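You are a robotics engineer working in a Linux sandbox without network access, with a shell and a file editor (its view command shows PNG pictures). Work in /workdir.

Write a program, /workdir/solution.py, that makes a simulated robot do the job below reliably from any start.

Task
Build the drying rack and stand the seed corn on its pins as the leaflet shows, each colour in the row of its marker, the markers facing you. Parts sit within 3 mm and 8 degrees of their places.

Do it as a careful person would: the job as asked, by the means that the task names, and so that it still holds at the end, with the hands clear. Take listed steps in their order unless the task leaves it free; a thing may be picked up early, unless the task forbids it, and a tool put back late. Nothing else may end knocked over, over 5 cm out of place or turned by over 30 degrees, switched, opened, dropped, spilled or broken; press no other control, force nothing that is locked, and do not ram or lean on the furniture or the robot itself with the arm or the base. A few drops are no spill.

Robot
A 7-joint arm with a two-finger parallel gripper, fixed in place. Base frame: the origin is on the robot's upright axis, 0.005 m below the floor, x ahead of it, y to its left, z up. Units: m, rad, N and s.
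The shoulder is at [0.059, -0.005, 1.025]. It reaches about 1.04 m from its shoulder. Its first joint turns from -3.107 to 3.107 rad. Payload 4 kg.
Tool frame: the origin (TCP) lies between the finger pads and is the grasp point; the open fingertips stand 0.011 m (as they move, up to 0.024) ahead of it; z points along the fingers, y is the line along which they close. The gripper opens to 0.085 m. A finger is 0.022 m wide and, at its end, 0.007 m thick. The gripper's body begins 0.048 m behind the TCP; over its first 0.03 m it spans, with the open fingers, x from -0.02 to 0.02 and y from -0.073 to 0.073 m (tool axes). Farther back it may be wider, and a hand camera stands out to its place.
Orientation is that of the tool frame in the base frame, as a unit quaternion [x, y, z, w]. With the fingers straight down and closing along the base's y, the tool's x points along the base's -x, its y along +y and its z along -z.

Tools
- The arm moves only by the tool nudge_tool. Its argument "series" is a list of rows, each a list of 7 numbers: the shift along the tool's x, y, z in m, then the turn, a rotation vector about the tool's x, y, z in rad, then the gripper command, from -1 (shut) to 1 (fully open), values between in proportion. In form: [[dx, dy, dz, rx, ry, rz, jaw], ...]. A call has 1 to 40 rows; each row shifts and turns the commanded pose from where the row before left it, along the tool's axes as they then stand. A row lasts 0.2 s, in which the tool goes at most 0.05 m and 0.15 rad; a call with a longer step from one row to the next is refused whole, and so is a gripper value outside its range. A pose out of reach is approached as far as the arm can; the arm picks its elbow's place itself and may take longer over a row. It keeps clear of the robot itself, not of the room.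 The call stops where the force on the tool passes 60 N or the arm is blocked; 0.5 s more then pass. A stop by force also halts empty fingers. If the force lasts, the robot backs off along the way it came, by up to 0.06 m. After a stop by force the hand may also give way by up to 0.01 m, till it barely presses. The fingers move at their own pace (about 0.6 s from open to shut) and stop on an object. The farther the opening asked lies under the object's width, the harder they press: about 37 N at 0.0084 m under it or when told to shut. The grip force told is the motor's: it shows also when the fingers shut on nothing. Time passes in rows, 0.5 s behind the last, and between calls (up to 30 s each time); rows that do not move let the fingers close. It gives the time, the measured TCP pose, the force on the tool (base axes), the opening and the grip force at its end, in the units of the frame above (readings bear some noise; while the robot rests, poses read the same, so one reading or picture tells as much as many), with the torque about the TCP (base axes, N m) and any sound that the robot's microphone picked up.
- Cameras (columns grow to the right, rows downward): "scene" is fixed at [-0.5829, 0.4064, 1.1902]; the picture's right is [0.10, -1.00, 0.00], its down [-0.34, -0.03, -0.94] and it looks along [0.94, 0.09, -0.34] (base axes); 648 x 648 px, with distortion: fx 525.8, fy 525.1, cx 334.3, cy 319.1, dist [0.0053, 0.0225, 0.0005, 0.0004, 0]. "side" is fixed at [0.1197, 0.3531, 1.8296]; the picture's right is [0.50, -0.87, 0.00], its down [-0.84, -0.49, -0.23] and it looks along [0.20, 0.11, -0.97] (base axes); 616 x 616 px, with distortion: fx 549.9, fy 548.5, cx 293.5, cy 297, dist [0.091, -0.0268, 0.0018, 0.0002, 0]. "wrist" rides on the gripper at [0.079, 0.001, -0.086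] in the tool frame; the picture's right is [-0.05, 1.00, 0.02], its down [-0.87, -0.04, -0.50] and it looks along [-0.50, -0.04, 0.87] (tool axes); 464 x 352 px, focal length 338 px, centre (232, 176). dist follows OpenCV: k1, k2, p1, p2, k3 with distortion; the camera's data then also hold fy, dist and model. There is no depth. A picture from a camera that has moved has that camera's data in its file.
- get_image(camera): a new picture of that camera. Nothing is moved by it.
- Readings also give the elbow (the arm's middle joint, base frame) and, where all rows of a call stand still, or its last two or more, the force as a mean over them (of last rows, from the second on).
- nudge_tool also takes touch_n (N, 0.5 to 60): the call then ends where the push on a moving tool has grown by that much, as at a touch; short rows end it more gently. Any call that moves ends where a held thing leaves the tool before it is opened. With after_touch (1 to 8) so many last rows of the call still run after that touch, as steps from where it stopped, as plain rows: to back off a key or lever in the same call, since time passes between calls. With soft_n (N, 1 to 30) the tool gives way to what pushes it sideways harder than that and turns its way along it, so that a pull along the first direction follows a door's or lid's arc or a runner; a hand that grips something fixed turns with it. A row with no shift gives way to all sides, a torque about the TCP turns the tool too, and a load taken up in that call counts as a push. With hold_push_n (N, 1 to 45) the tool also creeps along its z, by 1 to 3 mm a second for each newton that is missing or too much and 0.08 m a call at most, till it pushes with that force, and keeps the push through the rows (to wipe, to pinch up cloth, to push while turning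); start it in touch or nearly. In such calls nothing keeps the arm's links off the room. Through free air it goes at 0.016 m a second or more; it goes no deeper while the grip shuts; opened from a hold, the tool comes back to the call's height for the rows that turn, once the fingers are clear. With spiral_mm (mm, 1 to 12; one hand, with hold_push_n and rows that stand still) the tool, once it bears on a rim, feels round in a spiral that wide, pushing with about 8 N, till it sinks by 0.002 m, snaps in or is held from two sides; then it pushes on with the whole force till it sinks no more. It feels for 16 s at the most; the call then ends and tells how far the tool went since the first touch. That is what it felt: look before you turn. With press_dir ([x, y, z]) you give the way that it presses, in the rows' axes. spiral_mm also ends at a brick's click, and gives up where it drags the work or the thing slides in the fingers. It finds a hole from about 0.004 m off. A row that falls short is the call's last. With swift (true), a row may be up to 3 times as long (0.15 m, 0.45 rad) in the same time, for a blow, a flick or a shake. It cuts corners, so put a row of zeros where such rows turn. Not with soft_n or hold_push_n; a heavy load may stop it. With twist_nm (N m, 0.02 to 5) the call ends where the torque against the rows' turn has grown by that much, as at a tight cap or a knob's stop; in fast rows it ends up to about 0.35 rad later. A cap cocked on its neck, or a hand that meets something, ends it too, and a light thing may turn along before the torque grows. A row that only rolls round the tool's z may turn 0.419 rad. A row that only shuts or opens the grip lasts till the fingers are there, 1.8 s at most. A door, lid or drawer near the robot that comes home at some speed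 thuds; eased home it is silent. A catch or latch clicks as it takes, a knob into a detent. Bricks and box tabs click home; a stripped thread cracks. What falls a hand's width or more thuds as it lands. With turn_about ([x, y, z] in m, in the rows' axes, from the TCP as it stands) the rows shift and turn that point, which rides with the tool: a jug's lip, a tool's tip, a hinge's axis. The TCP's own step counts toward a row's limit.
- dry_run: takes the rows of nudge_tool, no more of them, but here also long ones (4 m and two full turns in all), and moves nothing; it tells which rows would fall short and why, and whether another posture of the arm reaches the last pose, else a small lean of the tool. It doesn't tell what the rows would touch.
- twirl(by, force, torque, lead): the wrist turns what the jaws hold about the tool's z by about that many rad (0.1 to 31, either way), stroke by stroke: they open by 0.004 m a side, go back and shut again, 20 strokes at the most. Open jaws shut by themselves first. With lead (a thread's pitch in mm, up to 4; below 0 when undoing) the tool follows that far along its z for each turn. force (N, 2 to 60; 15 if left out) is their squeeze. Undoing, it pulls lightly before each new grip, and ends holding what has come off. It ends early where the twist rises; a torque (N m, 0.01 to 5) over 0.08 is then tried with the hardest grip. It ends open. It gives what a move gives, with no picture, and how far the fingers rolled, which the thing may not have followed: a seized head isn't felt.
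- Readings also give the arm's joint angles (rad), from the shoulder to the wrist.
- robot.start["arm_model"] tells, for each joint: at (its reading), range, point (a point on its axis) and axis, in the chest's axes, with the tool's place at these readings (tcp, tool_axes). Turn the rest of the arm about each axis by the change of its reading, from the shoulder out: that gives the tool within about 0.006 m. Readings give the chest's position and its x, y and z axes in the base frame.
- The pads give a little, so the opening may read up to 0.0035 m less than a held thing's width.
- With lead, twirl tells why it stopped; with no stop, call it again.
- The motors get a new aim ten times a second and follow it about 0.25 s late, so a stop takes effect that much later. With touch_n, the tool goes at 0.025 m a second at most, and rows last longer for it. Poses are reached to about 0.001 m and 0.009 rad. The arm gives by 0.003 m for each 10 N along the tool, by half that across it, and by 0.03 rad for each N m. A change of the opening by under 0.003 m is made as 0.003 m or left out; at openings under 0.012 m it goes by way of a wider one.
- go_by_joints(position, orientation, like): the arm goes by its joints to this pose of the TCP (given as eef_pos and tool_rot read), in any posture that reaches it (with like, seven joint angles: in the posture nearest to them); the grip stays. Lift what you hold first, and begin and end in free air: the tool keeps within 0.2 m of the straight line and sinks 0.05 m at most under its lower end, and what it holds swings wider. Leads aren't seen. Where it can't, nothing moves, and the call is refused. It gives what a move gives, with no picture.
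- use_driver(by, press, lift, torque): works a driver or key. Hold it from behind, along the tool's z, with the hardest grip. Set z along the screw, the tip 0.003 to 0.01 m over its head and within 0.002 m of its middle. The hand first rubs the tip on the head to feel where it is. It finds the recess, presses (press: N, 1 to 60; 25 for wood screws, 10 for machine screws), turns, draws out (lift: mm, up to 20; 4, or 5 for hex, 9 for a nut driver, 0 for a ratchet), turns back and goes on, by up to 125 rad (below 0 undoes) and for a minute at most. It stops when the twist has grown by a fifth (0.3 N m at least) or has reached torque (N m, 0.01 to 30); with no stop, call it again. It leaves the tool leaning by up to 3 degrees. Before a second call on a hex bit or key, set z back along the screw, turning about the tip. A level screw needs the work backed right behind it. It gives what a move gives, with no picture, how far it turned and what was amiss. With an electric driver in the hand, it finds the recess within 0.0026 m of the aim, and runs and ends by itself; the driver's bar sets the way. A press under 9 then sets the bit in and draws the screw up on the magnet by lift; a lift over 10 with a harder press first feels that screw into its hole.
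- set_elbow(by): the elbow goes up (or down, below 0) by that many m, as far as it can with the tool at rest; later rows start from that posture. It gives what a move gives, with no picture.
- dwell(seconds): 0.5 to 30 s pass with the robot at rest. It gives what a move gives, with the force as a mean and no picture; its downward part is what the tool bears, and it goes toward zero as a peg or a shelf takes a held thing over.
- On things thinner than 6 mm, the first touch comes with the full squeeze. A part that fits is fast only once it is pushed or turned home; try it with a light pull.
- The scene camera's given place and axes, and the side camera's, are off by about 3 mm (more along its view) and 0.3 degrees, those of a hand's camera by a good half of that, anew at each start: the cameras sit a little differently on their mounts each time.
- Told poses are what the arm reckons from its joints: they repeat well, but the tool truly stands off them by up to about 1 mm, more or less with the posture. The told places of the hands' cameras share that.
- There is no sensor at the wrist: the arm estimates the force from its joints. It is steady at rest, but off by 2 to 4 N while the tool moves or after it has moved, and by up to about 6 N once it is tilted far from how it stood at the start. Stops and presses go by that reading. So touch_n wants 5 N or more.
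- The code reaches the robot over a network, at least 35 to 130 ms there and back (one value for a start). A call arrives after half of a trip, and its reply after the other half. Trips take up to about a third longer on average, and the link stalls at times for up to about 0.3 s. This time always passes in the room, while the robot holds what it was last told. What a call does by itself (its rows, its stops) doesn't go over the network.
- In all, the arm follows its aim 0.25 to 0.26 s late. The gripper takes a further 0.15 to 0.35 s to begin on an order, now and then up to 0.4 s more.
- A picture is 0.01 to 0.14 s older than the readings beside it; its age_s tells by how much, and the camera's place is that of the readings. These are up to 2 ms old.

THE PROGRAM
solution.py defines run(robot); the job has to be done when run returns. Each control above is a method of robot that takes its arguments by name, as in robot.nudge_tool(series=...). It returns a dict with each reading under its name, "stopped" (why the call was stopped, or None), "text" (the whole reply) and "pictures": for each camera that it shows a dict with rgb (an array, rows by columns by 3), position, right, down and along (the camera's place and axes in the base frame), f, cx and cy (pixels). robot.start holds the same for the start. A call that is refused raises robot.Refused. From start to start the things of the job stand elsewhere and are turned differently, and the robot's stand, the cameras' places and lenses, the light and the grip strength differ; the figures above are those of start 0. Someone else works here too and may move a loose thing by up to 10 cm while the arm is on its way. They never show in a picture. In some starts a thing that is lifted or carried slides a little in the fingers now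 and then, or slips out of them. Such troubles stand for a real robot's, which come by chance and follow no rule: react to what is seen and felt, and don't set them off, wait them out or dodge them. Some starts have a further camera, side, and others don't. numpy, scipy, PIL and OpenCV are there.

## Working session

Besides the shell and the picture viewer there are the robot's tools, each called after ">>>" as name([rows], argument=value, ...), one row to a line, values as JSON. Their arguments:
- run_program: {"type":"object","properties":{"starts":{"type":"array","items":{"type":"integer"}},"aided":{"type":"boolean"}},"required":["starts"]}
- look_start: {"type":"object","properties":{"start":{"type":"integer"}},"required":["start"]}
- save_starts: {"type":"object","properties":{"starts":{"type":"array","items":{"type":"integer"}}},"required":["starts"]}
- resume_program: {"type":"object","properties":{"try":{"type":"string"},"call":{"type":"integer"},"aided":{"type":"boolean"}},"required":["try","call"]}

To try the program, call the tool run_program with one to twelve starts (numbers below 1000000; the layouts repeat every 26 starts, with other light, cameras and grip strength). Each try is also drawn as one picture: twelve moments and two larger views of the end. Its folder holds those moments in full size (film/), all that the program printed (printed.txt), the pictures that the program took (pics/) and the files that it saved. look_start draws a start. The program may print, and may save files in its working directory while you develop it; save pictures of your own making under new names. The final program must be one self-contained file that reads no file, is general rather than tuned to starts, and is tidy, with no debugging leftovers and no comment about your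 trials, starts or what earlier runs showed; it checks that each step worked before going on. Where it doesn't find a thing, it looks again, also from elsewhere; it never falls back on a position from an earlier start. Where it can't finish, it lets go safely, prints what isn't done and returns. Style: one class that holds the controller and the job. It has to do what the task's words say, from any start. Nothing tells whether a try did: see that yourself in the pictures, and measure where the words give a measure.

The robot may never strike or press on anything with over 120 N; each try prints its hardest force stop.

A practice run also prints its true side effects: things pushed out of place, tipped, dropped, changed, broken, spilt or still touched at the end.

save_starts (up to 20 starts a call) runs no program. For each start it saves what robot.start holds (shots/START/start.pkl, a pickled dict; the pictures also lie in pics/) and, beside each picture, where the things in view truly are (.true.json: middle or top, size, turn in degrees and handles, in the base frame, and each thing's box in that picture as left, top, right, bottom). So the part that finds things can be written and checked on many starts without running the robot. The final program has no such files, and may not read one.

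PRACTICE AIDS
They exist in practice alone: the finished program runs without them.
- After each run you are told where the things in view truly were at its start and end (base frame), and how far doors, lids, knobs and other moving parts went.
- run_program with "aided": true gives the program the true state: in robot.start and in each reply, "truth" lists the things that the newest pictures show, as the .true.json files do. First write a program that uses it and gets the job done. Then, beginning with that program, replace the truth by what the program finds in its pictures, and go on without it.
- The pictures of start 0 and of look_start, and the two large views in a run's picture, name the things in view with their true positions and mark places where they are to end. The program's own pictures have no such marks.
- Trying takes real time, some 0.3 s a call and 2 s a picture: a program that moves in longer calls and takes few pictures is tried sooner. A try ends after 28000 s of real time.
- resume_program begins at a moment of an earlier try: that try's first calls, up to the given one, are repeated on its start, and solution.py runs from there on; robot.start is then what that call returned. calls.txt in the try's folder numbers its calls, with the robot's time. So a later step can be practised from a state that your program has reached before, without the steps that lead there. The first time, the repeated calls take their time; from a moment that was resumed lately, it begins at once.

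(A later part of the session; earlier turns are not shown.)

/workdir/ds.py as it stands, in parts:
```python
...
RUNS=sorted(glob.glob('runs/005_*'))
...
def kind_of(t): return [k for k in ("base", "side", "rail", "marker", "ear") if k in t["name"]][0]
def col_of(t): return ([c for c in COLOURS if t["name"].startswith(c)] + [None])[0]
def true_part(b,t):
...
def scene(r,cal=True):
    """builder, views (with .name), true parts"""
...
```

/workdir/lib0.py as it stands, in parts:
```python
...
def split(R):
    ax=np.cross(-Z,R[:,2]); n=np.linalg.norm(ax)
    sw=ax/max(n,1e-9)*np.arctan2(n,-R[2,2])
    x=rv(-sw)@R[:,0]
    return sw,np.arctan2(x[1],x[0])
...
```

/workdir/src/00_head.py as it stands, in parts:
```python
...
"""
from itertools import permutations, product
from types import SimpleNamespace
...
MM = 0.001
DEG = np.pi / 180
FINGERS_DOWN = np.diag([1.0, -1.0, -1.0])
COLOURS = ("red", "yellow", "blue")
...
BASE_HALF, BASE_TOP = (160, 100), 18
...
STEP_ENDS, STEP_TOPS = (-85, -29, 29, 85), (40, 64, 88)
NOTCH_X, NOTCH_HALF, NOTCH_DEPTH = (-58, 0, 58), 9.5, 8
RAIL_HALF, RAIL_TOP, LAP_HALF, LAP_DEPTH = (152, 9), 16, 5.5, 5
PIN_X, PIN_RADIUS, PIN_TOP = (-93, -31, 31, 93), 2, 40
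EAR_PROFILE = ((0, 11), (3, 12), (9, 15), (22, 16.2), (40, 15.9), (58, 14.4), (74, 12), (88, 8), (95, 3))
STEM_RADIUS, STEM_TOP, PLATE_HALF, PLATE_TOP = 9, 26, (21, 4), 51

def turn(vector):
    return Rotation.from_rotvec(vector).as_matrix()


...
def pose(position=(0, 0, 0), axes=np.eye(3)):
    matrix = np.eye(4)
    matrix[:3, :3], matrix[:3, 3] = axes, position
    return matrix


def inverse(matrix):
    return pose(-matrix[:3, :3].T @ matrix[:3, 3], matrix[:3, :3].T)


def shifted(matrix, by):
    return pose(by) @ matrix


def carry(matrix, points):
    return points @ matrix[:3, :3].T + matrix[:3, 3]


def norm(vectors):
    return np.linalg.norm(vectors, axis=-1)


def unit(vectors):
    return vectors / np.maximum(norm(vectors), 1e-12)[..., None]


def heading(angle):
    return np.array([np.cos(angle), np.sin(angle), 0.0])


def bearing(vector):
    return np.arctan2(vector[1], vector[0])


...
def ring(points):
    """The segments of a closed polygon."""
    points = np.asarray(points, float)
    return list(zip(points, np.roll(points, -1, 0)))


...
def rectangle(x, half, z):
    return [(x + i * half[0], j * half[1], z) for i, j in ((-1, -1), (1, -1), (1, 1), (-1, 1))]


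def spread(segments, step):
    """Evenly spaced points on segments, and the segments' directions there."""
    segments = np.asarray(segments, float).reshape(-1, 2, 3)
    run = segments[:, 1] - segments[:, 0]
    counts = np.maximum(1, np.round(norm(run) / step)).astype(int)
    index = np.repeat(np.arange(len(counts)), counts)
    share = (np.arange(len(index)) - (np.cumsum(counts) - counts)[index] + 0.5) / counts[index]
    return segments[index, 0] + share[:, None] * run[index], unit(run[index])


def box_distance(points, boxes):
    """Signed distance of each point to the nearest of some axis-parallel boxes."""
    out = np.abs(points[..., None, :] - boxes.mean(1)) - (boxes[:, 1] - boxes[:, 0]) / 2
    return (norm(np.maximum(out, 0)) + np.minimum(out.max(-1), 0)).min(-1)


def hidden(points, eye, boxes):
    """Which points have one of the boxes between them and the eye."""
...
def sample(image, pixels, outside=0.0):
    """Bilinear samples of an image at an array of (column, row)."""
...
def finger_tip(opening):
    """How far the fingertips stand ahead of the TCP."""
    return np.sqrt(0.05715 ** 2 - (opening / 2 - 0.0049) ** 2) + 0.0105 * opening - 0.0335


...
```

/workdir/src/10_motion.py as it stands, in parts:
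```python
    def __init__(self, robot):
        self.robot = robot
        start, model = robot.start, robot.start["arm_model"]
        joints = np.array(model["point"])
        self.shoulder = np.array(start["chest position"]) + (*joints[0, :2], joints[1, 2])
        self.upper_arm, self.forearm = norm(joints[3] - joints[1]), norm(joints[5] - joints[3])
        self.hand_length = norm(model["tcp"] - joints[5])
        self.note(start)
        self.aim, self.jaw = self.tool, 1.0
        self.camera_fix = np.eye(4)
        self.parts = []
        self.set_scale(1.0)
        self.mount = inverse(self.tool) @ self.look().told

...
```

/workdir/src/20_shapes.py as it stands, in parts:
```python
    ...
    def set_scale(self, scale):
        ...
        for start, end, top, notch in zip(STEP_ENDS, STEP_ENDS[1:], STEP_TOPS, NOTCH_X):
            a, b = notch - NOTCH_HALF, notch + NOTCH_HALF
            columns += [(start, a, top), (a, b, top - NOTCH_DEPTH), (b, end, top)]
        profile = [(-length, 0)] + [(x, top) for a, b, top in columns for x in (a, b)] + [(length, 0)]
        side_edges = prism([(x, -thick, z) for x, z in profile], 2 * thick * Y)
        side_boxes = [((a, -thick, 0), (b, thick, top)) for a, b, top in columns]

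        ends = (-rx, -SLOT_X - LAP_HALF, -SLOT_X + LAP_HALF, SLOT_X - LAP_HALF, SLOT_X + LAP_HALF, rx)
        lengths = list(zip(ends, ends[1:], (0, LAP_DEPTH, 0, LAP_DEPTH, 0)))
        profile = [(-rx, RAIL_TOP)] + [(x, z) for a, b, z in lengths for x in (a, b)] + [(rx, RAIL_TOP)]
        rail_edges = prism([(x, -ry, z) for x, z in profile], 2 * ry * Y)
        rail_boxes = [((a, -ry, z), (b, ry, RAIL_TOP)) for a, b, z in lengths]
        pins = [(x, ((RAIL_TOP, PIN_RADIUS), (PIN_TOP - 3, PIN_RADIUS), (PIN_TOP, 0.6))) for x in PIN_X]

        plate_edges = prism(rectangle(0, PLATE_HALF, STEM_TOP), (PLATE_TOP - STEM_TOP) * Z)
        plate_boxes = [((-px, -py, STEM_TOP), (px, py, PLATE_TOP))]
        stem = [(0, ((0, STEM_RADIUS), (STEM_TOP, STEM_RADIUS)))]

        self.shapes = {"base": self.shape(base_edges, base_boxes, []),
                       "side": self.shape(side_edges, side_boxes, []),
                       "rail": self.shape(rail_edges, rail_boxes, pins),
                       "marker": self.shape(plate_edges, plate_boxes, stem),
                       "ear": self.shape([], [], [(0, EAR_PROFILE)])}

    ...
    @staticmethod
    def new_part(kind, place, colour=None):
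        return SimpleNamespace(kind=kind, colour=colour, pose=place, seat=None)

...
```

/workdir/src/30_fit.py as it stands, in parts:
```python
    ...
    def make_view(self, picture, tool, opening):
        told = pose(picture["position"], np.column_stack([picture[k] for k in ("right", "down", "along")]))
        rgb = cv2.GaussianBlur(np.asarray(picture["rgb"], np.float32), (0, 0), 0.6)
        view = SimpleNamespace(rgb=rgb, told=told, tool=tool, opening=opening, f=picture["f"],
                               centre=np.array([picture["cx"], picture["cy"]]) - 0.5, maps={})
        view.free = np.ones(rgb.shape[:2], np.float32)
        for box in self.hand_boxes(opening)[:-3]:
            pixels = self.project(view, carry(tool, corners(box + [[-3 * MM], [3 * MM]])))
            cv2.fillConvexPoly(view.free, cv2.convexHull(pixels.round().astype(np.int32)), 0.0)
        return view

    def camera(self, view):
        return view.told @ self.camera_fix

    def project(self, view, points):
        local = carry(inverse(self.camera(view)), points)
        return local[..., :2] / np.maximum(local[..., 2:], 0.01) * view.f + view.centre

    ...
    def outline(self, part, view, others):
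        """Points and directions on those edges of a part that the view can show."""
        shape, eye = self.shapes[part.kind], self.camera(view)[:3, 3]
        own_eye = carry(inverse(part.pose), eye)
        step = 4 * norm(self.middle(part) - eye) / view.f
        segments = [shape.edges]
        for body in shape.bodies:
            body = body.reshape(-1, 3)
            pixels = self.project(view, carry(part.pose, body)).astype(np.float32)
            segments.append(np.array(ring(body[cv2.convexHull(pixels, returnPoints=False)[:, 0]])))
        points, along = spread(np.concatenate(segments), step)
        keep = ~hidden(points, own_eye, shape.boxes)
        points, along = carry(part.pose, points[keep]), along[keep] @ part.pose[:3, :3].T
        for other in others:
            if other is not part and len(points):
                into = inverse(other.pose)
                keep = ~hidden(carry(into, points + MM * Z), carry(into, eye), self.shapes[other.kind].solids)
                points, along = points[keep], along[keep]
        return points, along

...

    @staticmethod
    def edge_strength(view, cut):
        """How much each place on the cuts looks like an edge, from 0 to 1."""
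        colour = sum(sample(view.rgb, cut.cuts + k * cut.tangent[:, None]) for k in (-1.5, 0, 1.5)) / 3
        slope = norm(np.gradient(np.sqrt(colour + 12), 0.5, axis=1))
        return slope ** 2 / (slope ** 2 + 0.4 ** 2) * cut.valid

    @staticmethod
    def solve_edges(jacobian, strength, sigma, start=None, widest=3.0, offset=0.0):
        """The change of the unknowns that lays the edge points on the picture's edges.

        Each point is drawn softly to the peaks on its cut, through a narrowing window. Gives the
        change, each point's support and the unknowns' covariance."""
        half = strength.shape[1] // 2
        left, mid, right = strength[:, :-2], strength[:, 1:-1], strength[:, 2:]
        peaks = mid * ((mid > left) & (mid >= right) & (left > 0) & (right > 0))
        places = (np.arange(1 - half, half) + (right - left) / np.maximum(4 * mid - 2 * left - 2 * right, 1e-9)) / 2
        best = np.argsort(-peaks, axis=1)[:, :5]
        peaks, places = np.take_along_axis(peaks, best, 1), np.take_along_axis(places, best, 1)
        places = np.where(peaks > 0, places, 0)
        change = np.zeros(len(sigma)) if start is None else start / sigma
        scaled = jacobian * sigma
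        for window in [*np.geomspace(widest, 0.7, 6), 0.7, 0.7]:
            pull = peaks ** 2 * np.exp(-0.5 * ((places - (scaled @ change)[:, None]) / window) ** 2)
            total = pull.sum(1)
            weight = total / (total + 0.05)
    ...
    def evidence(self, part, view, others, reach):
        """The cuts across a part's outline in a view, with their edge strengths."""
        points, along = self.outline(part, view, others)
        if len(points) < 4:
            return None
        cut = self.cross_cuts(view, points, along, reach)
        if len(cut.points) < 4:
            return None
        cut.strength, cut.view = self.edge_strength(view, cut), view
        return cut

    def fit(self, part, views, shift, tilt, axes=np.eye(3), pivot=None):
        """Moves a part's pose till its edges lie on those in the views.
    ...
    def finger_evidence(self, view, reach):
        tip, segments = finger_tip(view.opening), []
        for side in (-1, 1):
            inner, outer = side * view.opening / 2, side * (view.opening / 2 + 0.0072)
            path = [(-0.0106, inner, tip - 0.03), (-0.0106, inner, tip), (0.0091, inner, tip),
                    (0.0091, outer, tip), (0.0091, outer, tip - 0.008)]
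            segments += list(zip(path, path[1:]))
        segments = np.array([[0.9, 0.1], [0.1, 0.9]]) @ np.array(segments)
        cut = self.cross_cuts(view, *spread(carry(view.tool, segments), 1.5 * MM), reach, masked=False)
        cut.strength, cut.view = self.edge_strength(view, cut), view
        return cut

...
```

View /workdir/v/a.png

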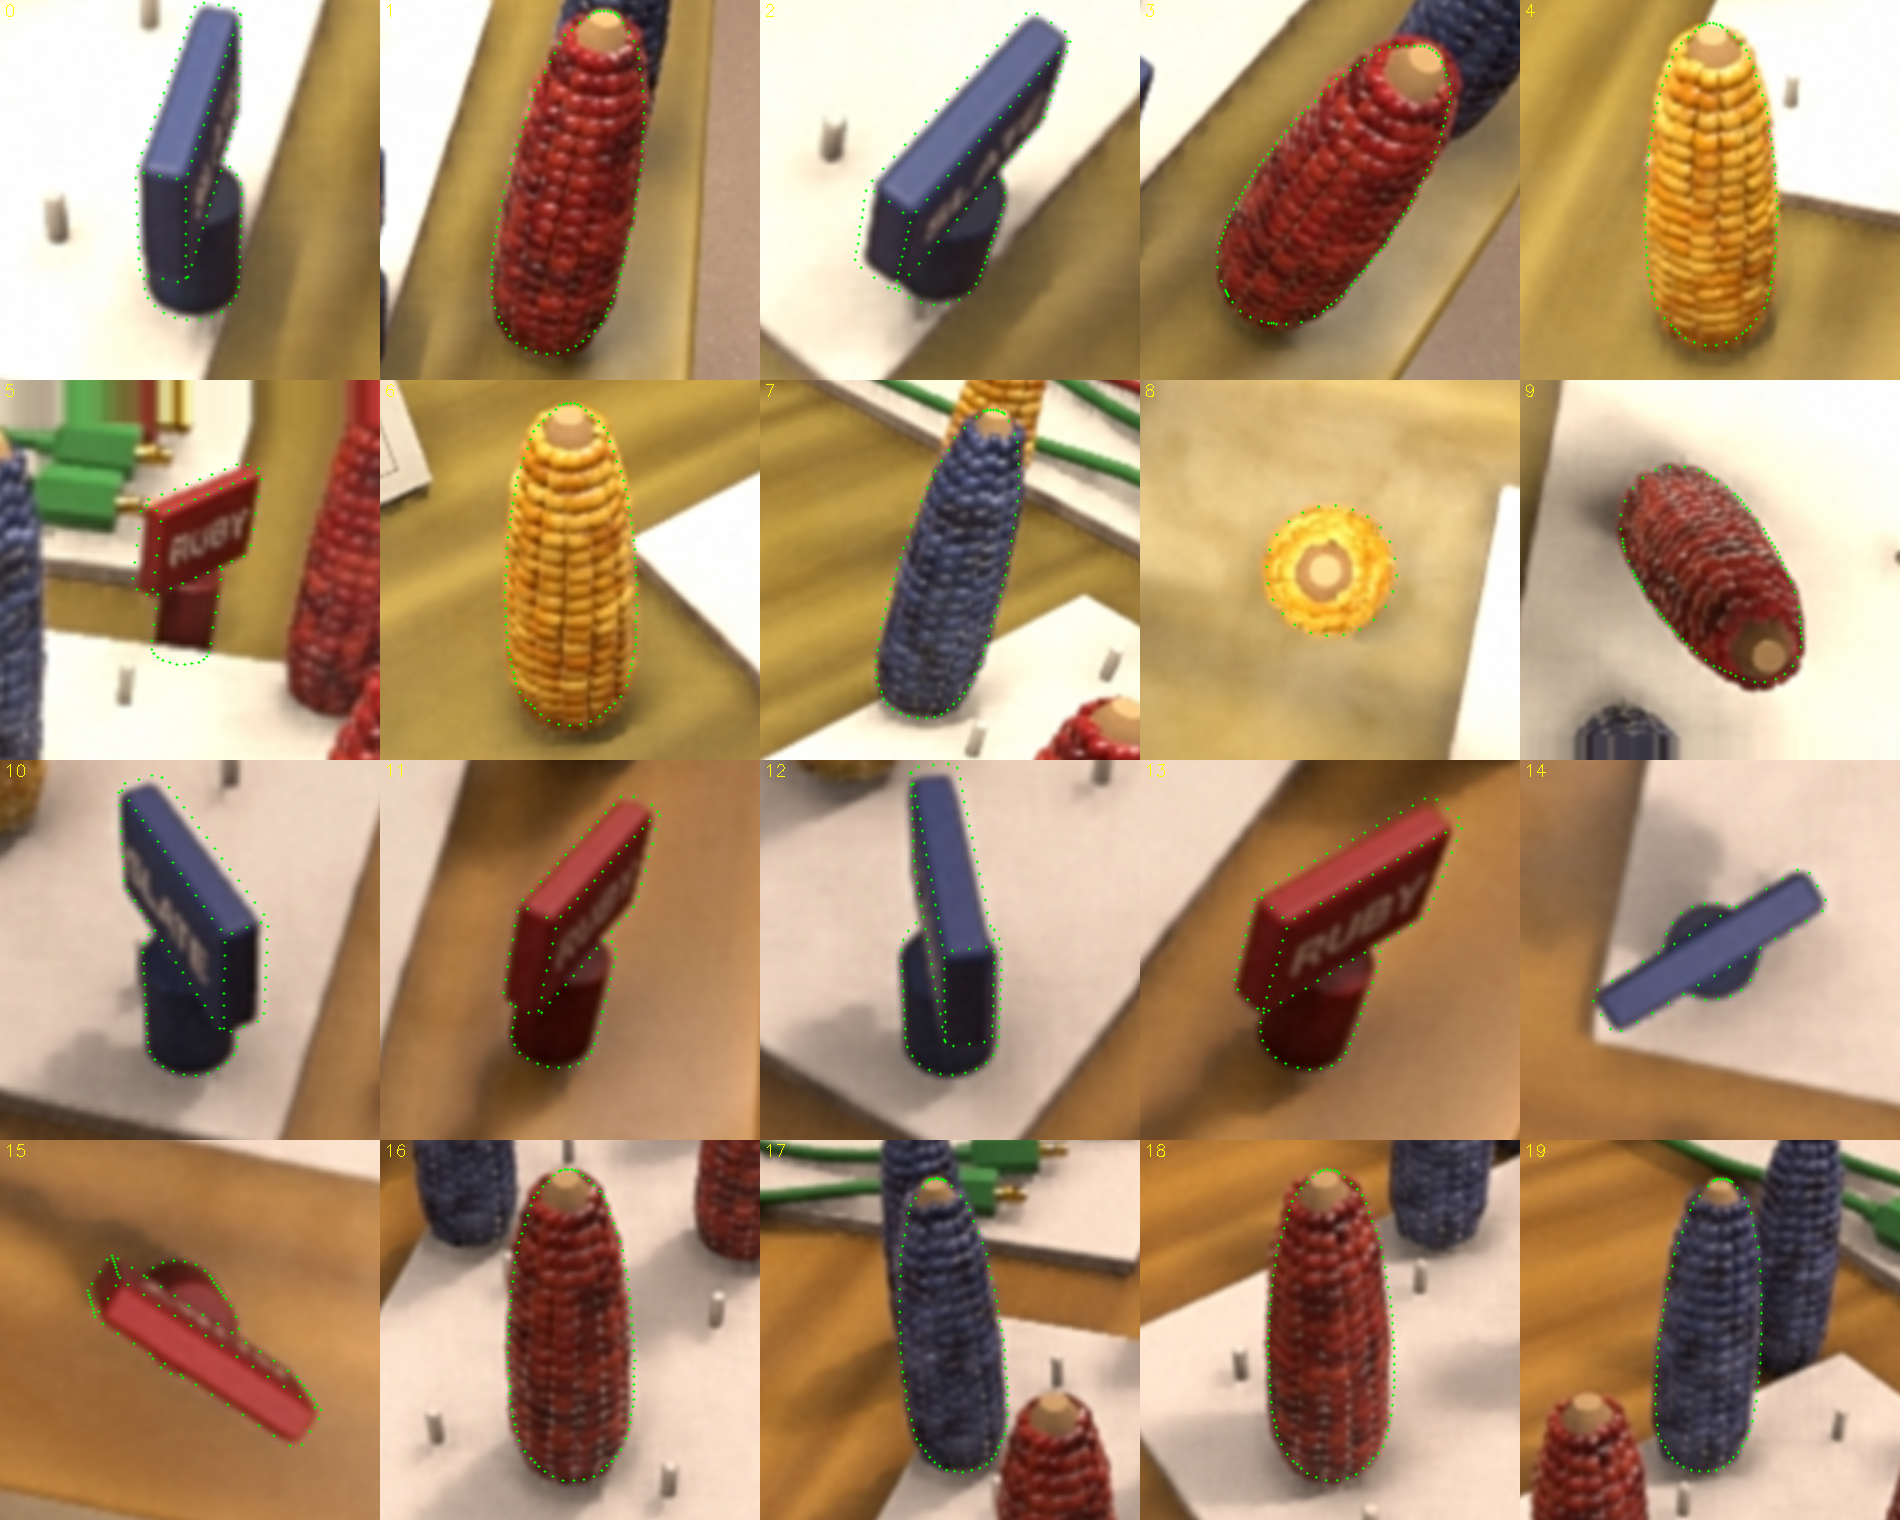

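```bash
cd /workdir; export OMP_NUM_THREADS=1; python3 - <<'E'
import re
def sub(f,a,b):
    s=open(f).read(); assert s.count(a)==1,(f,a,s.count(a)); open(f,'w').write(s.replace(a,b))
f='src/00_head.py'
s=open(f).read()
i=s.index('EAR_PROFILE'); j=s.index('def turn(')
s=s[:i]+'''EAR_PROFILE = ((0, 11), (3, 13), (9, 15), (22, 15.8), (40, 15.5), (58, 14.4), (74, 12.3), (87, 9.3), (95, 3.3))
STEM_RADIUS, STEM_TOP, PLATE_HALF, PLATE_TOP = 9, 27, (20.7, 3.5), 51
# The turns about its x, in degrees, in which a thing can come to rest, and about its z, that leave it alike.
RESTS = {"base": (0,), "leaflet": (0,), "side": (0, 90, -90), "rail": (0, 90), "marker": (0, 101), "ear": (0, 92)}
SYMMETRY = {"base": 180, "leaflet": 360, "side": 360, "rail": 180, "marker": 180, "ear": 15}

# The leaflet is an A3 sheet on a slanted stand. Places on it are in mm from its lower left corner.
SHEET, SHEET_SLANT = (420, 300), 60 * DEG
STEP_ICONS = (((267, 168), (267, 178)), ((403, 168), (403, 178)), ((132, 80), (132, 90)))
PICTURED_ROWS = (((193, 46), (229, 37)), ((200, 62), (236, 54)), ((207, 77), (242, 69)))
MAT_HEIGHT = 8 * MM


'''+s[j:]
i=s.index('def spread'); j=s.index('def box_distance')
s=s[:i]+'''def lengths(segments):
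    return norm(segments[:, 1] - segments[:, 0])


def spread(segments, counts):
    """About so many evenly spaced points on each segment, and the segments' directions there."""
    ends = np.cumsum(counts)
    marks = np.arange(0.5, np.sum(counts) - 1e-6)
    index = np.searchsorted(ends, marks)
    run = segments[index, 1] - segments[index, 0]
    return segments[index, 1] - ((ends[index] - marks) / counts[index])[:, None] * run, unit(run)


def soft(value, width):
    """A smooth step from 0 to 1 where the value passes zero."""
    return 0.5 + 0.5 * np.tanh(value / width)


'''+s[j:]
open(f,'w').write(s)
f='src/20_shapes.py'
s=open(f).read()
s=s.replace("lengths = list","pieces = list").replace("in lengths","in pieces")
i=s.index('        self.shapes = {'); j=s.index('    @staticmethod\n    def new_part')
s=s[:i]+'''        wide, high = SHEET
        sheet = ring(self.on_sheet([(0, 0), (wide, 0), SHEET, (0, high)]))
        margin = self.on_sheet(list(product((12, wide - 12), (15, 150, 285))) + [(140, 15), (280, 15), (300, 285)])
        stand = [((x, y - 8, 0), (-x, 190, z)) for x, y, z in self.on_sheet([(0, v) for v in range(20, 301, 20)])]

        self.shapes = {
            "base": self.shape(base_edges, base_boxes, [], rectangle(0, (100, 70), BASE_TOP)),
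            "side": self.shape(side_edges, side_boxes, [], [(x, 0, z - 12) for x, z in zip(NOTCH_X, STEP_TOPS)]),
            "rail": self.shape(rail_edges, rail_boxes, pins, [(x, 0, RAIL_TOP) for x in (-145, -60, 0, 60, 145)]),
            "marker": self.shape(plate_edges, plate_boxes, stem, [(0, 0, 12), *product((-15, 0, 15), [0], (33, 46))]),
            "ear": self.shape([], [], [(0, EAR_PROFILE)],
                              rectangle(0, (7, 7), 16) + rectangle(0, (7, 7), 48) + [(0, 0, 32), (0, 0, 72)]),
            "leaflet": self.shape(sheet, stand, [], margin, MM)}

    def shape(self, edges, boxes, turned, core, size=None):
        size = size or self.mm
        circle = np.array([heading(a) for a in np.arange(0, 360, 15) * DEG])
        bodies = [np.array([(x, 0, z) + r * circle for z, r in profile]) * size for x, profile in turned]
        edges, boxes = np.reshape(edges, (-1, 2, 3)) * size, np.reshape(boxes, (-1, 2, 3)) * size
        ribs = [np.stack([body[:-1, ::2], body[1:, ::2]], 2).reshape(-1, 2, 3) for body in bodies]
        lines = np.concatenate([edges] + ribs)
        skin = np.vstack([*lines, spread(lines, lengths(lines) / (7 * MM))[0]])
        skin = skin[np.unique(np.round(skin / (4 * MM)), axis=0, return_index=True)[1]]
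        hulls = np.reshape([(body.min((0, 1)), body.max((0, 1))) for body in bodies], (-1, 2, 3))
        solids = np.concatenate([boxes, hulls])
        middle = (solids.min((0, 1)) + solids.max((0, 1))) / 2
        return SimpleNamespace(edges=edges, boxes=boxes, bodies=bodies, solids=solids, skin=skin,
                               core=np.array(core) * size, middle=middle, radius=norm(skin - middle).max())

    @staticmethod
    def on_sheet(places):
        """Places on the leaflet's sheet in the leaflet's own frame, in mm."""
        across, up = np.transpose(places)
        return np.column_stack([across - SHEET[0] / 2, up * np.cos(SHEET_SLANT), 4 + up * np.sin(SHEET_SLANT)])

    @staticmethod
    def hand_boxes(opening):
        """Boxes round the fingers and their links, then the palm, body, plug, camera and wrist."""
        tip, half = finger_tip(opening), opening / 2
        finger = np.array([((-0.011, half, tip - 0.038), (0.011, half + 0.0075, tip)),
                           ((-0.008, half, tip - 0.040), (0.008, half + 0.015, tip - 0.007)),
                           ((-0.0195, half + 0.001, tip - 0.056), (0.0195, half + 0.019, tip - 0.036)),
                           ((-0.014, half, tip - 0.066), (0.014, half + 0.033, tip - 0.042)),
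                           ((-0.020, min(half, 0.02), -0.080), (0.020, 0.055 + 0.43 * half, tip - 0.056))])
        other = finger.copy()
        other[:, :, 1] = -finger[:, ::-1, 1]
        rest = [((-0.020, -0.040, -0.080), (0.020, 0.040, -0.048)),
                ((-0.040, -0.052, -0.150), (0.040, 0.052, -0.080)),
                ((-0.057, -0.020, -0.125), (-0.030, 0.020, -0.079)),
                ((0.030, -0.018, -0.125), (0.102, 0.018, -0.078)),
                ((-0.048, -0.050, -0.360), (0.085, 0.050, -0.130))]
        return np.concatenate([finger, other, rest])

'''+s[j:]
s+='''
    def resting(self, kind, rest):
        """The pose of a thing that rests on the plane z = 0 with its middle over the origin."""
        shape, axes = self.shapes[kind], turn(rest * DEG * X)
        return pose((*-(axes @ shape.middle)[:2], -(shape.skin @ axes[2]).min()), axes)

'''
s=s.replace("\n\n\n    def resting","\n\n    def resting")
open(f,'w').write(s)
f='src/30_fit.py'
sub(f,"self.hand_boxes(opening)[:-3]","self.hand_boxes(opening)[:10]")
sub(f,'''        step = 4 * norm(self.middle(part) - eye) / view.f
''','')
sub(f,'''        points, along = spread(np.concatenate(segments), step)
        keep = ~hidden(points, own_eye, shape.boxes)
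''','''        segments = np.concatenate(segments)
        pixels = np.minimum(lengths(self.project(view, carry(part.pose, segments))), 1500)
        points, along = spread(segments, np.minimum(pixels, np.sqrt(30 * pixels)) / 3)
        keep = ~hidden(points, own_eye, shape.boxes) | (part.kind == "leaflet")
''')
sub(f,"spread(carry(view.tool, segments), 1.5 * MM)","spread(carry(view.tool, segments), lengths(segments) / (2 * MM))")
s=open(f).read()
i=s.index('    @staticmethod\n    def edge_strength'); j=s.index('    @staticmethod\n    def solve_edges')
s=s[:i]+'''    @staticmethod
    def edge_strength(view, cut, straight=True):
        """How much each place on the cuts looks like an edge, from 0 to 1."""
        strips = [np.sqrt(sample(view.rgb, cut.cuts + k * cut.tangent[:, None]) + 12) for k in (-1.5, 0, 1.5)]
        across = norm(np.gradient(sum(strips) / 3, 0.5, axis=1)) ** 2
        along = norm(strips[2] - strips[0]) ** 2 / 3 * straight
        return across / (across + along + 0.4 ** 2) * cut.valid

    def maps(self, view):
        """For each pixel, from 0 to 1: edges (as a doubled angle), how busy it is, and its tints."""
        if not view.maps:
            root = np.sqrt(view.rgb + 12)
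            slope = (cv2.Sobel(root, -1, 1, 0) - 1j * cv2.Sobel(root, -1, 0, 1)) / 8
            power = (np.abs(slope) ** 2).sum(-1)
            edges = ndimage.gaussian_filter((slope ** 2).sum(-1) / (power + 0.3 ** 2), 0.8)
            busy = cv2.GaussianBlur(power ** 2 / (power ** 2 + 0.25 ** 4), (0, 0), 1.0)
            red, green, blue = np.log((view.rgb + 8) / (self.white + 8)).astype(np.float32).transpose(2, 0, 1)
            a, b = red - green, green - blue
            white = soft(0.15 - np.hypot(a, b), 0.04) * soft(green + 0.65, 0.15)
            view.maps = {"edges": edges, "busy": busy, "white": white, "wood": 1 - white,
                         "red": soft(a - 0.5 * b - 0.45, 0.12), "yellow": soft(b - a - 0.28, 0.15),
                         "blue": soft(-a - b - 0.13, 0.1)}
        return view.maps

'''+s[j:]
s=s.replace('''        cut.strength, cut.view = self.edge_strength(view, cut), view
        return cut

    def fit''','''        cut.strength = self.edge_strength(view, cut, straight=part.kind != "ear")
        if part.colour in COLOURS:
            maps = self.maps(view)
            band = np.linspace(2, 3 + 2.5 * MM * np.median(norm(cut.gain)), 4)
            inside, outside = (cut.cuts + (way * band)[:, None, None, None] * cut.normal[:, None] for way in (-1, 1))
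            tint_in, tint_out = sample(maps[part.colour], inside), sample(maps[part.colour], outside)
            if part.kind == "ear":
                kernels_beyond = (tint_out * sample(maps["busy"], outside)).mean(0)
                cut.strength *= (0.25 + 0.75 * tint_in.mean(0)) * (1 - 0.9 * kernels_beyond)
            else:
                cut.strength *= 0.15 + 0.85 * np.maximum(tint_in[0], tint_out[0])
        return cut

    def fit''').replace("cut.strength, cut.view = self.edge_strength(view, cut), view","cut.strength = self.edge_strength(view, cut)")
open(f,'w').write(s)
sub('src/10_motion.py',"        self.parts = []\n","        self.white = np.full(3, 200.0)\n        self.parts = []\n")
sub('src/20_shapes.py','def new_part(kind, place, colour=None)','def new_part(kind, place, colour="wood")')
E
cat > src/40_find.py <<'E'
    # ------------------------------------------------------------------ searching

    def chart(self, centre, half, cell):
        """A level grid round a point: columns to the robot's right, rows away from it."""
        axes = turn((bearing(centre - self.shoulder) - np.pi / 2) * Z)
        frame = pose((*centre[:2], 0), axes) @ pose((-half[0], -half[1], 0))
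        return SimpleNamespace(frame=frame, cell=cell, size=tuple(int(2 * h / cell) for h in half), layers={})

    def flatten(self, view, image, chart, height):
        """An image of a view as it lies on a chart at some height."""
        local = inverse(self.camera(view)) @ shifted(chart.frame, height * Z)
        lens = np.array([[view.f, 0, view.centre[0]], [0, view.f, view.centre[1]], [0, 0, 1]])
        warp = lens @ local[:3, [0, 1, 3]] * (chart.cell, chart.cell, 1)
        return cv2.warpPerspective(image, warp, chart.size, flags=cv2.WARP_INVERSE_MAP | cv2.INTER_LINEAR)

    def layer(self, name, views, chart, height):
        """The views' mean of one of their maps on a level plane. What truly lies that high comes out sharp."""
        level = round(height / (2 * chart.cell))
        if (name, level) not in chart.layers:
            total = 0
            for view in views:
                if name == "seen":
                    image = view.free
                elif name in ("cos", "sin"):
                    angle = 2 * bearing(chart.frame[:3, :3].T @ view.told[:3, 0]) - (name == "sin") * np.pi / 2
                    image = (self.maps(view)["edges"] * complex(np.exp(1j * angle))).real * view.free
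                    image = cv2.GaussianBlur(image, (0, 0), 400 * chart.cell - 0.6)
                else:
                    image = view.free * np.prod([self.maps(view)[word] for word in name.split()], axis=0)
                total = total + self.flatten(view, image, chart, 2 * chart.cell * level)
            if name != "seen":
                total = total / (self.layer("seen", views, chart, height) + 0.4)
            chart.layers[name, level] = total
        return chart.layers[name, level]

    def sweep(self, part, views, chart, count):
        """Slides and turns a part, which rests over the origin, across a chart. Gives its likeliest poses."""
        shape = self.shapes[part.kind]
        above = SimpleNamespace(told=pose(50 * Z, FINGERS_DOWN), f=50 * 300.0, centre=np.zeros(2))
        points, along = self.outline(part, above, [])
        points, along = points[abs(along[:, 2]) < 0.4], along[abs(along[:, 2]) < 0.4]
        core = carry(part.pose, shape.core)
        filling = part.colour + " busy" * (part.kind == "ear")
        (columns, rows), step = chart.size, 2 * chart.cell / shape.radius

        def gather(terms, yaw):
            total = np.zeros((rows, columns), np.float32)
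            for name, point, weight in terms:
                i, j = np.clip(np.rint((axes @ point)[:2] / chart.cell), 1 - np.array(chart.size), np.array(chart.size) - 1).astype(int)
                into = total[max(0, -j):rows - max(0, j), max(0, -i):columns - max(0, i)]
                field = self.layer(name, views, chart, point[2])
                cv2.scaleAdd(field[max(0, j):rows + min(0, j), max(0, i):columns + min(0, i)], weight, into, into)
            return total

        period = SYMMETRY[part.kind] * DEG if part.pose[2, 2] > 0.9 else 2 * np.pi
        best, best_yaw = np.zeros((2, rows, columns), np.float32)
        for yaw in np.arange(0, period, max(step, 15 * DEG * (part.kind == "ear"))):
            axes = turn(yaw * Z)
            normals = -np.exp(2j * (bearing(along.T) + yaw)) / len(points)
            edges = gather([*zip(repeat("cos"), points, normals.real), *zip(repeat("sin"), points, normals.imag)], yaw)
            filled = gather(zip(repeat(filling), core, repeat(1 / len(core))), yaw)
            score = (edges + 0.3 * (part.kind in ("ear", "leaflet"))) * filled ** 2
            best_yaw[score > best] = yaw
            best = np.maximum(best, score)
        peaks = np.argwhere((best == cv2.dilate(best, np.ones((7, 7)))) & (best > 0.02))
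        peaks = sorted(peaks, key=lambda peak: -best[tuple(peak)])[:count]
        return [(best[j, i], chart.frame @ pose((i * chart.cell, j * chart.cell, 0), turn(best_yaw[j, i] * Z)) @ part.pose)
                for j, i in peaks]

E
sed -i 's/from itertools import permutations, product/from itertools import permutations, product, repeat/' src/00_head.py
sed -i 's/+ \[None\])\[0\]/+ ["wood"])[0]/' ds.py exp0.py
python3 mk.py
cat > t.py <<'E'
from ds import *
import time,sys
for r in RUNS[int(sys.argv[1])::2]:
    b,V,P=scene(r); S=V[:13]
    px=np.vstack([v.rgb[v.free>0][::17] for v in S]); m=px.min(1); lo,hi=np.percentile(m,(85,97)); b.white=np.median(px[(m>=lo)&(m<=hi)],0)
    ch=b.chart(P[0].pose[:3,3],(.66,.36),.002); z=P[0].pose[2,3]; out=r[-2:]; t0=time.time()
    for kind,col in [('rail','wood'),('side','wood')]+list(product(('ear','marker'),COLOURS)):
        C=[]
        for rest in RESTS[kind][:1 if col=='wood' else 2]:
            for g in (0,.008):
                C+=b.sweep(b.new_part(kind,shifted(b.resting(kind,rest),(z+g)*Z),col),S,ch,12)
        C.sort(key=lambda c:-c[0]); D=[]
        for s,T in C:
            m=carry(T,b.shapes[kind].middle)
            if all(norm((m-d[1])[:2])>.012 for d in D): D.append((s,m,T))
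        tp=[p for p in P if p.kind==kind and p.colour==col]
        out+='\n  %s %s(%d): '%(col[0],kind,len(tp))+' '.join('%d%s%s'%(s*100,'' if T[2,2]>.9 else 'L','*' if any(norm(p.centre-m)<.012 for p in tp) else '') for s,m,T in D[:6])
    print(out.replace('\n',' |'),'%.0fs'%(time.time()-t0),flush=True)
E
python3 t.py 0 > o0 & python3 t.py 1 > o1; wait; cat o0 o1
```

```text
26 |  w rail(3): 50* 48* 46* 42 40 38 |  w side(2): 28* 27* 15 15 14 14 |  r ear(1): 34 31* 26 15L 14L 14L |  y ear(3): 59L* 53L* 44L 37L 36* 36 |  b ear(3): 37* 32* 25* 21L 18L 18L |  r marker(1): 44* 11 9 8 7 6 |  y marker(1): 26* 16L 15L 14 13 13L |  b marker(1): 43* 14 12 9L 8 7L 8s
28 |  w rail(3): 53* 51* 50* 43 41 40 |  w side(2): 25* 23* 17 15 14 14 |  r ear(3): 31* 28* 24* 18L 16L 16L |  y ear(3): 38* 36* 36* 18L 16L 15L |  b ear(1): 56L* 50L* 47L 34 31 20L |  r marker(1): 42* 20 18 17 14 10 |  y marker(1): 33* 16 16 15 14 14 |  b marker(1): 41* 18L 17L 15L 15 14 7s
30 |  w rail(3): 47* 47* 46* 41 39 38 |  w side(2): 25* 20* 17 15 15 15 |  r ear(3): 32* 28* 27* 16 13L 12L |  y ear(3): 48* 45* 40* 19L 18L 17L |  b ear(1): 39* 36 27 23L 20L 15L |  r marker(1): 32* 16 15 8 8 8L |  y marker(1): 50* 18 17 11 9L 8 |  b marker(1): 38* 19 8 8 8 8L 7s
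32 |  w rail(3): 50* 49* 47* 42 42 40 |  w side(2): 27 26* 25* 24 23 20 |  r ear(3): 33* 25* 24* 15L 15L 12L |  y ear(3): 29* 29* 20* 17L 13L 13L |  b ear(1): 37 24* 21 14 11L 10L |  r marker(1): 40* 9 9 8 8 8 |  y marker(1): 36* 18 15 13 12 10 |  b marker(1): 40* 8 8 7 7 6 7s
34 |  w rail(3): 54* 53* 51* 46 45 43 |  w side(2): 31* 28* 21 21 18 17 |  r ear(3): 66L* 44 39* 33* 20 14 |  y ear(3): 49L* 37 34* 29* 28 24L |  b ear(1): 35 32* 32 25L 24L 21L |  r marker(1): 30* 16L 15L 15L 15L 14L |  y marker(1): 43* 17 17L 15L 14 14L |  b marker(1): 39* 23 18 12 9L 8 7s
36 |  w rail(3): 54* 53* 44 41 41 39 |  w side(2): 26* 24* 18 18 18 18 |  r ear(3): 19* 15* 12L 11* 11L 8 |  y ear(3): 42* 39* 23* 20L 19L 18L |  b ear(1): 33 29* 20L 20 20L 16 |  r marker(1): 25* 6 6 5 5 5 |  y marker(1): 42* 15 13 13 12L 11L |  b marker(1): 30* 14 10L 9 8 7 7s
27 |  w rail(3): 51* 50* 49* 45 43 43 |  w side(2): 20* 19* 18 18 18 18 |  r ear(1): 34 23* 22 11L 11L 10 |  y ear(3): 21* 17L 17L 16L 16L 16L |  b ear(3): 29* 24* 21L 20 19* 18L |  r marker(1): 32* 9 9 8 6L 6 |  y marker(1): 44* 21 20 20 20 20 |  b marker(1): 33* 18 15 9L 9L 6 8s
29 |  w rail(3): 49* 49* 48* 42 41 41 |  w side(2): 26* 24* 18 17 17 17 |  r ear(1): 44 40* 33 15L 15L 13L |  y ear(3): 41* 40* 35* 25L 22L 22L |  b ear(3): 38* 36* 29* 19 19L 17 |  r marker(1): 35* 22 13 10 9L 8 |  y marker(1): 34* 23 21 20 19 19 |  b marker(1): 41* 18 16 14 11 11 7s
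31 |  w rail(3): 52* 50* 48* 42 41 40 |  w side(2): 29* 25* 22 21 21 18 |  r ear(3): 34* 29* 22* 11L 10L 10L |  y ear(3): 32* 29* 27* 20L 19L 19L |  b ear(1): 40* 31 26 16 15L 11 |  r marker(1): 37* 12 11 11 10 8 |  y marker(1): 37* 25 21 20 19 18 |  b marker(1): 44* 11 10 8 8 6 7s
33 |  w rail(3): 53* 53* 51* 45 42 42 |  w side(2): 27* 26* 21 18 18 17 |  r ear(1): 42 31* 27 22 20L 18L |  y ear(3): 43* 40* 38* 19L 19L 16L |  b ear(3): 37* 30* 28* 16 11L 10L |  r marker(1): 28L* 18L 14 13 10 10 |  y marker(1): 47* 17 17 16 11 11 |  b marker(1): 38* 7 6 6 6 6 7s
35 |  w rail(3): 52* 52* 51* 43 43 42 |  w side(2): 31* 26* 21 21 20 19 |  r ear(3): 29* 25* 23* 21 15L 12 |  y ear(3): 48* 37L 37* 35* 28L 28L |  b ear(1): 67L 59L 50L 44 40L 38 |  r marker(1): 30L* 21L 15 15 13 12 |  y marker(1): 38* 20 19 19 19 19 |  b marker(1): 36* 21 21 20 18 17 8s
38 |  w rail(3): 51* 47* 47* 41 39 38 |  w side(2): 25* 22* 17 14 14 14 |  r ear(3): 43* 36* 33* 15L 14 14 |  y ear(3): 32* 20* 17* 17L 16L 15L |  b ear(1): 37 34* 28 18L 16L 15L |  r marker(1): 37* 13 11 8 8 7 |  y marker(1): 33* 14 12 8 8 7L |  b marker(1): 41* 16 13 12 10 8L 7s
```

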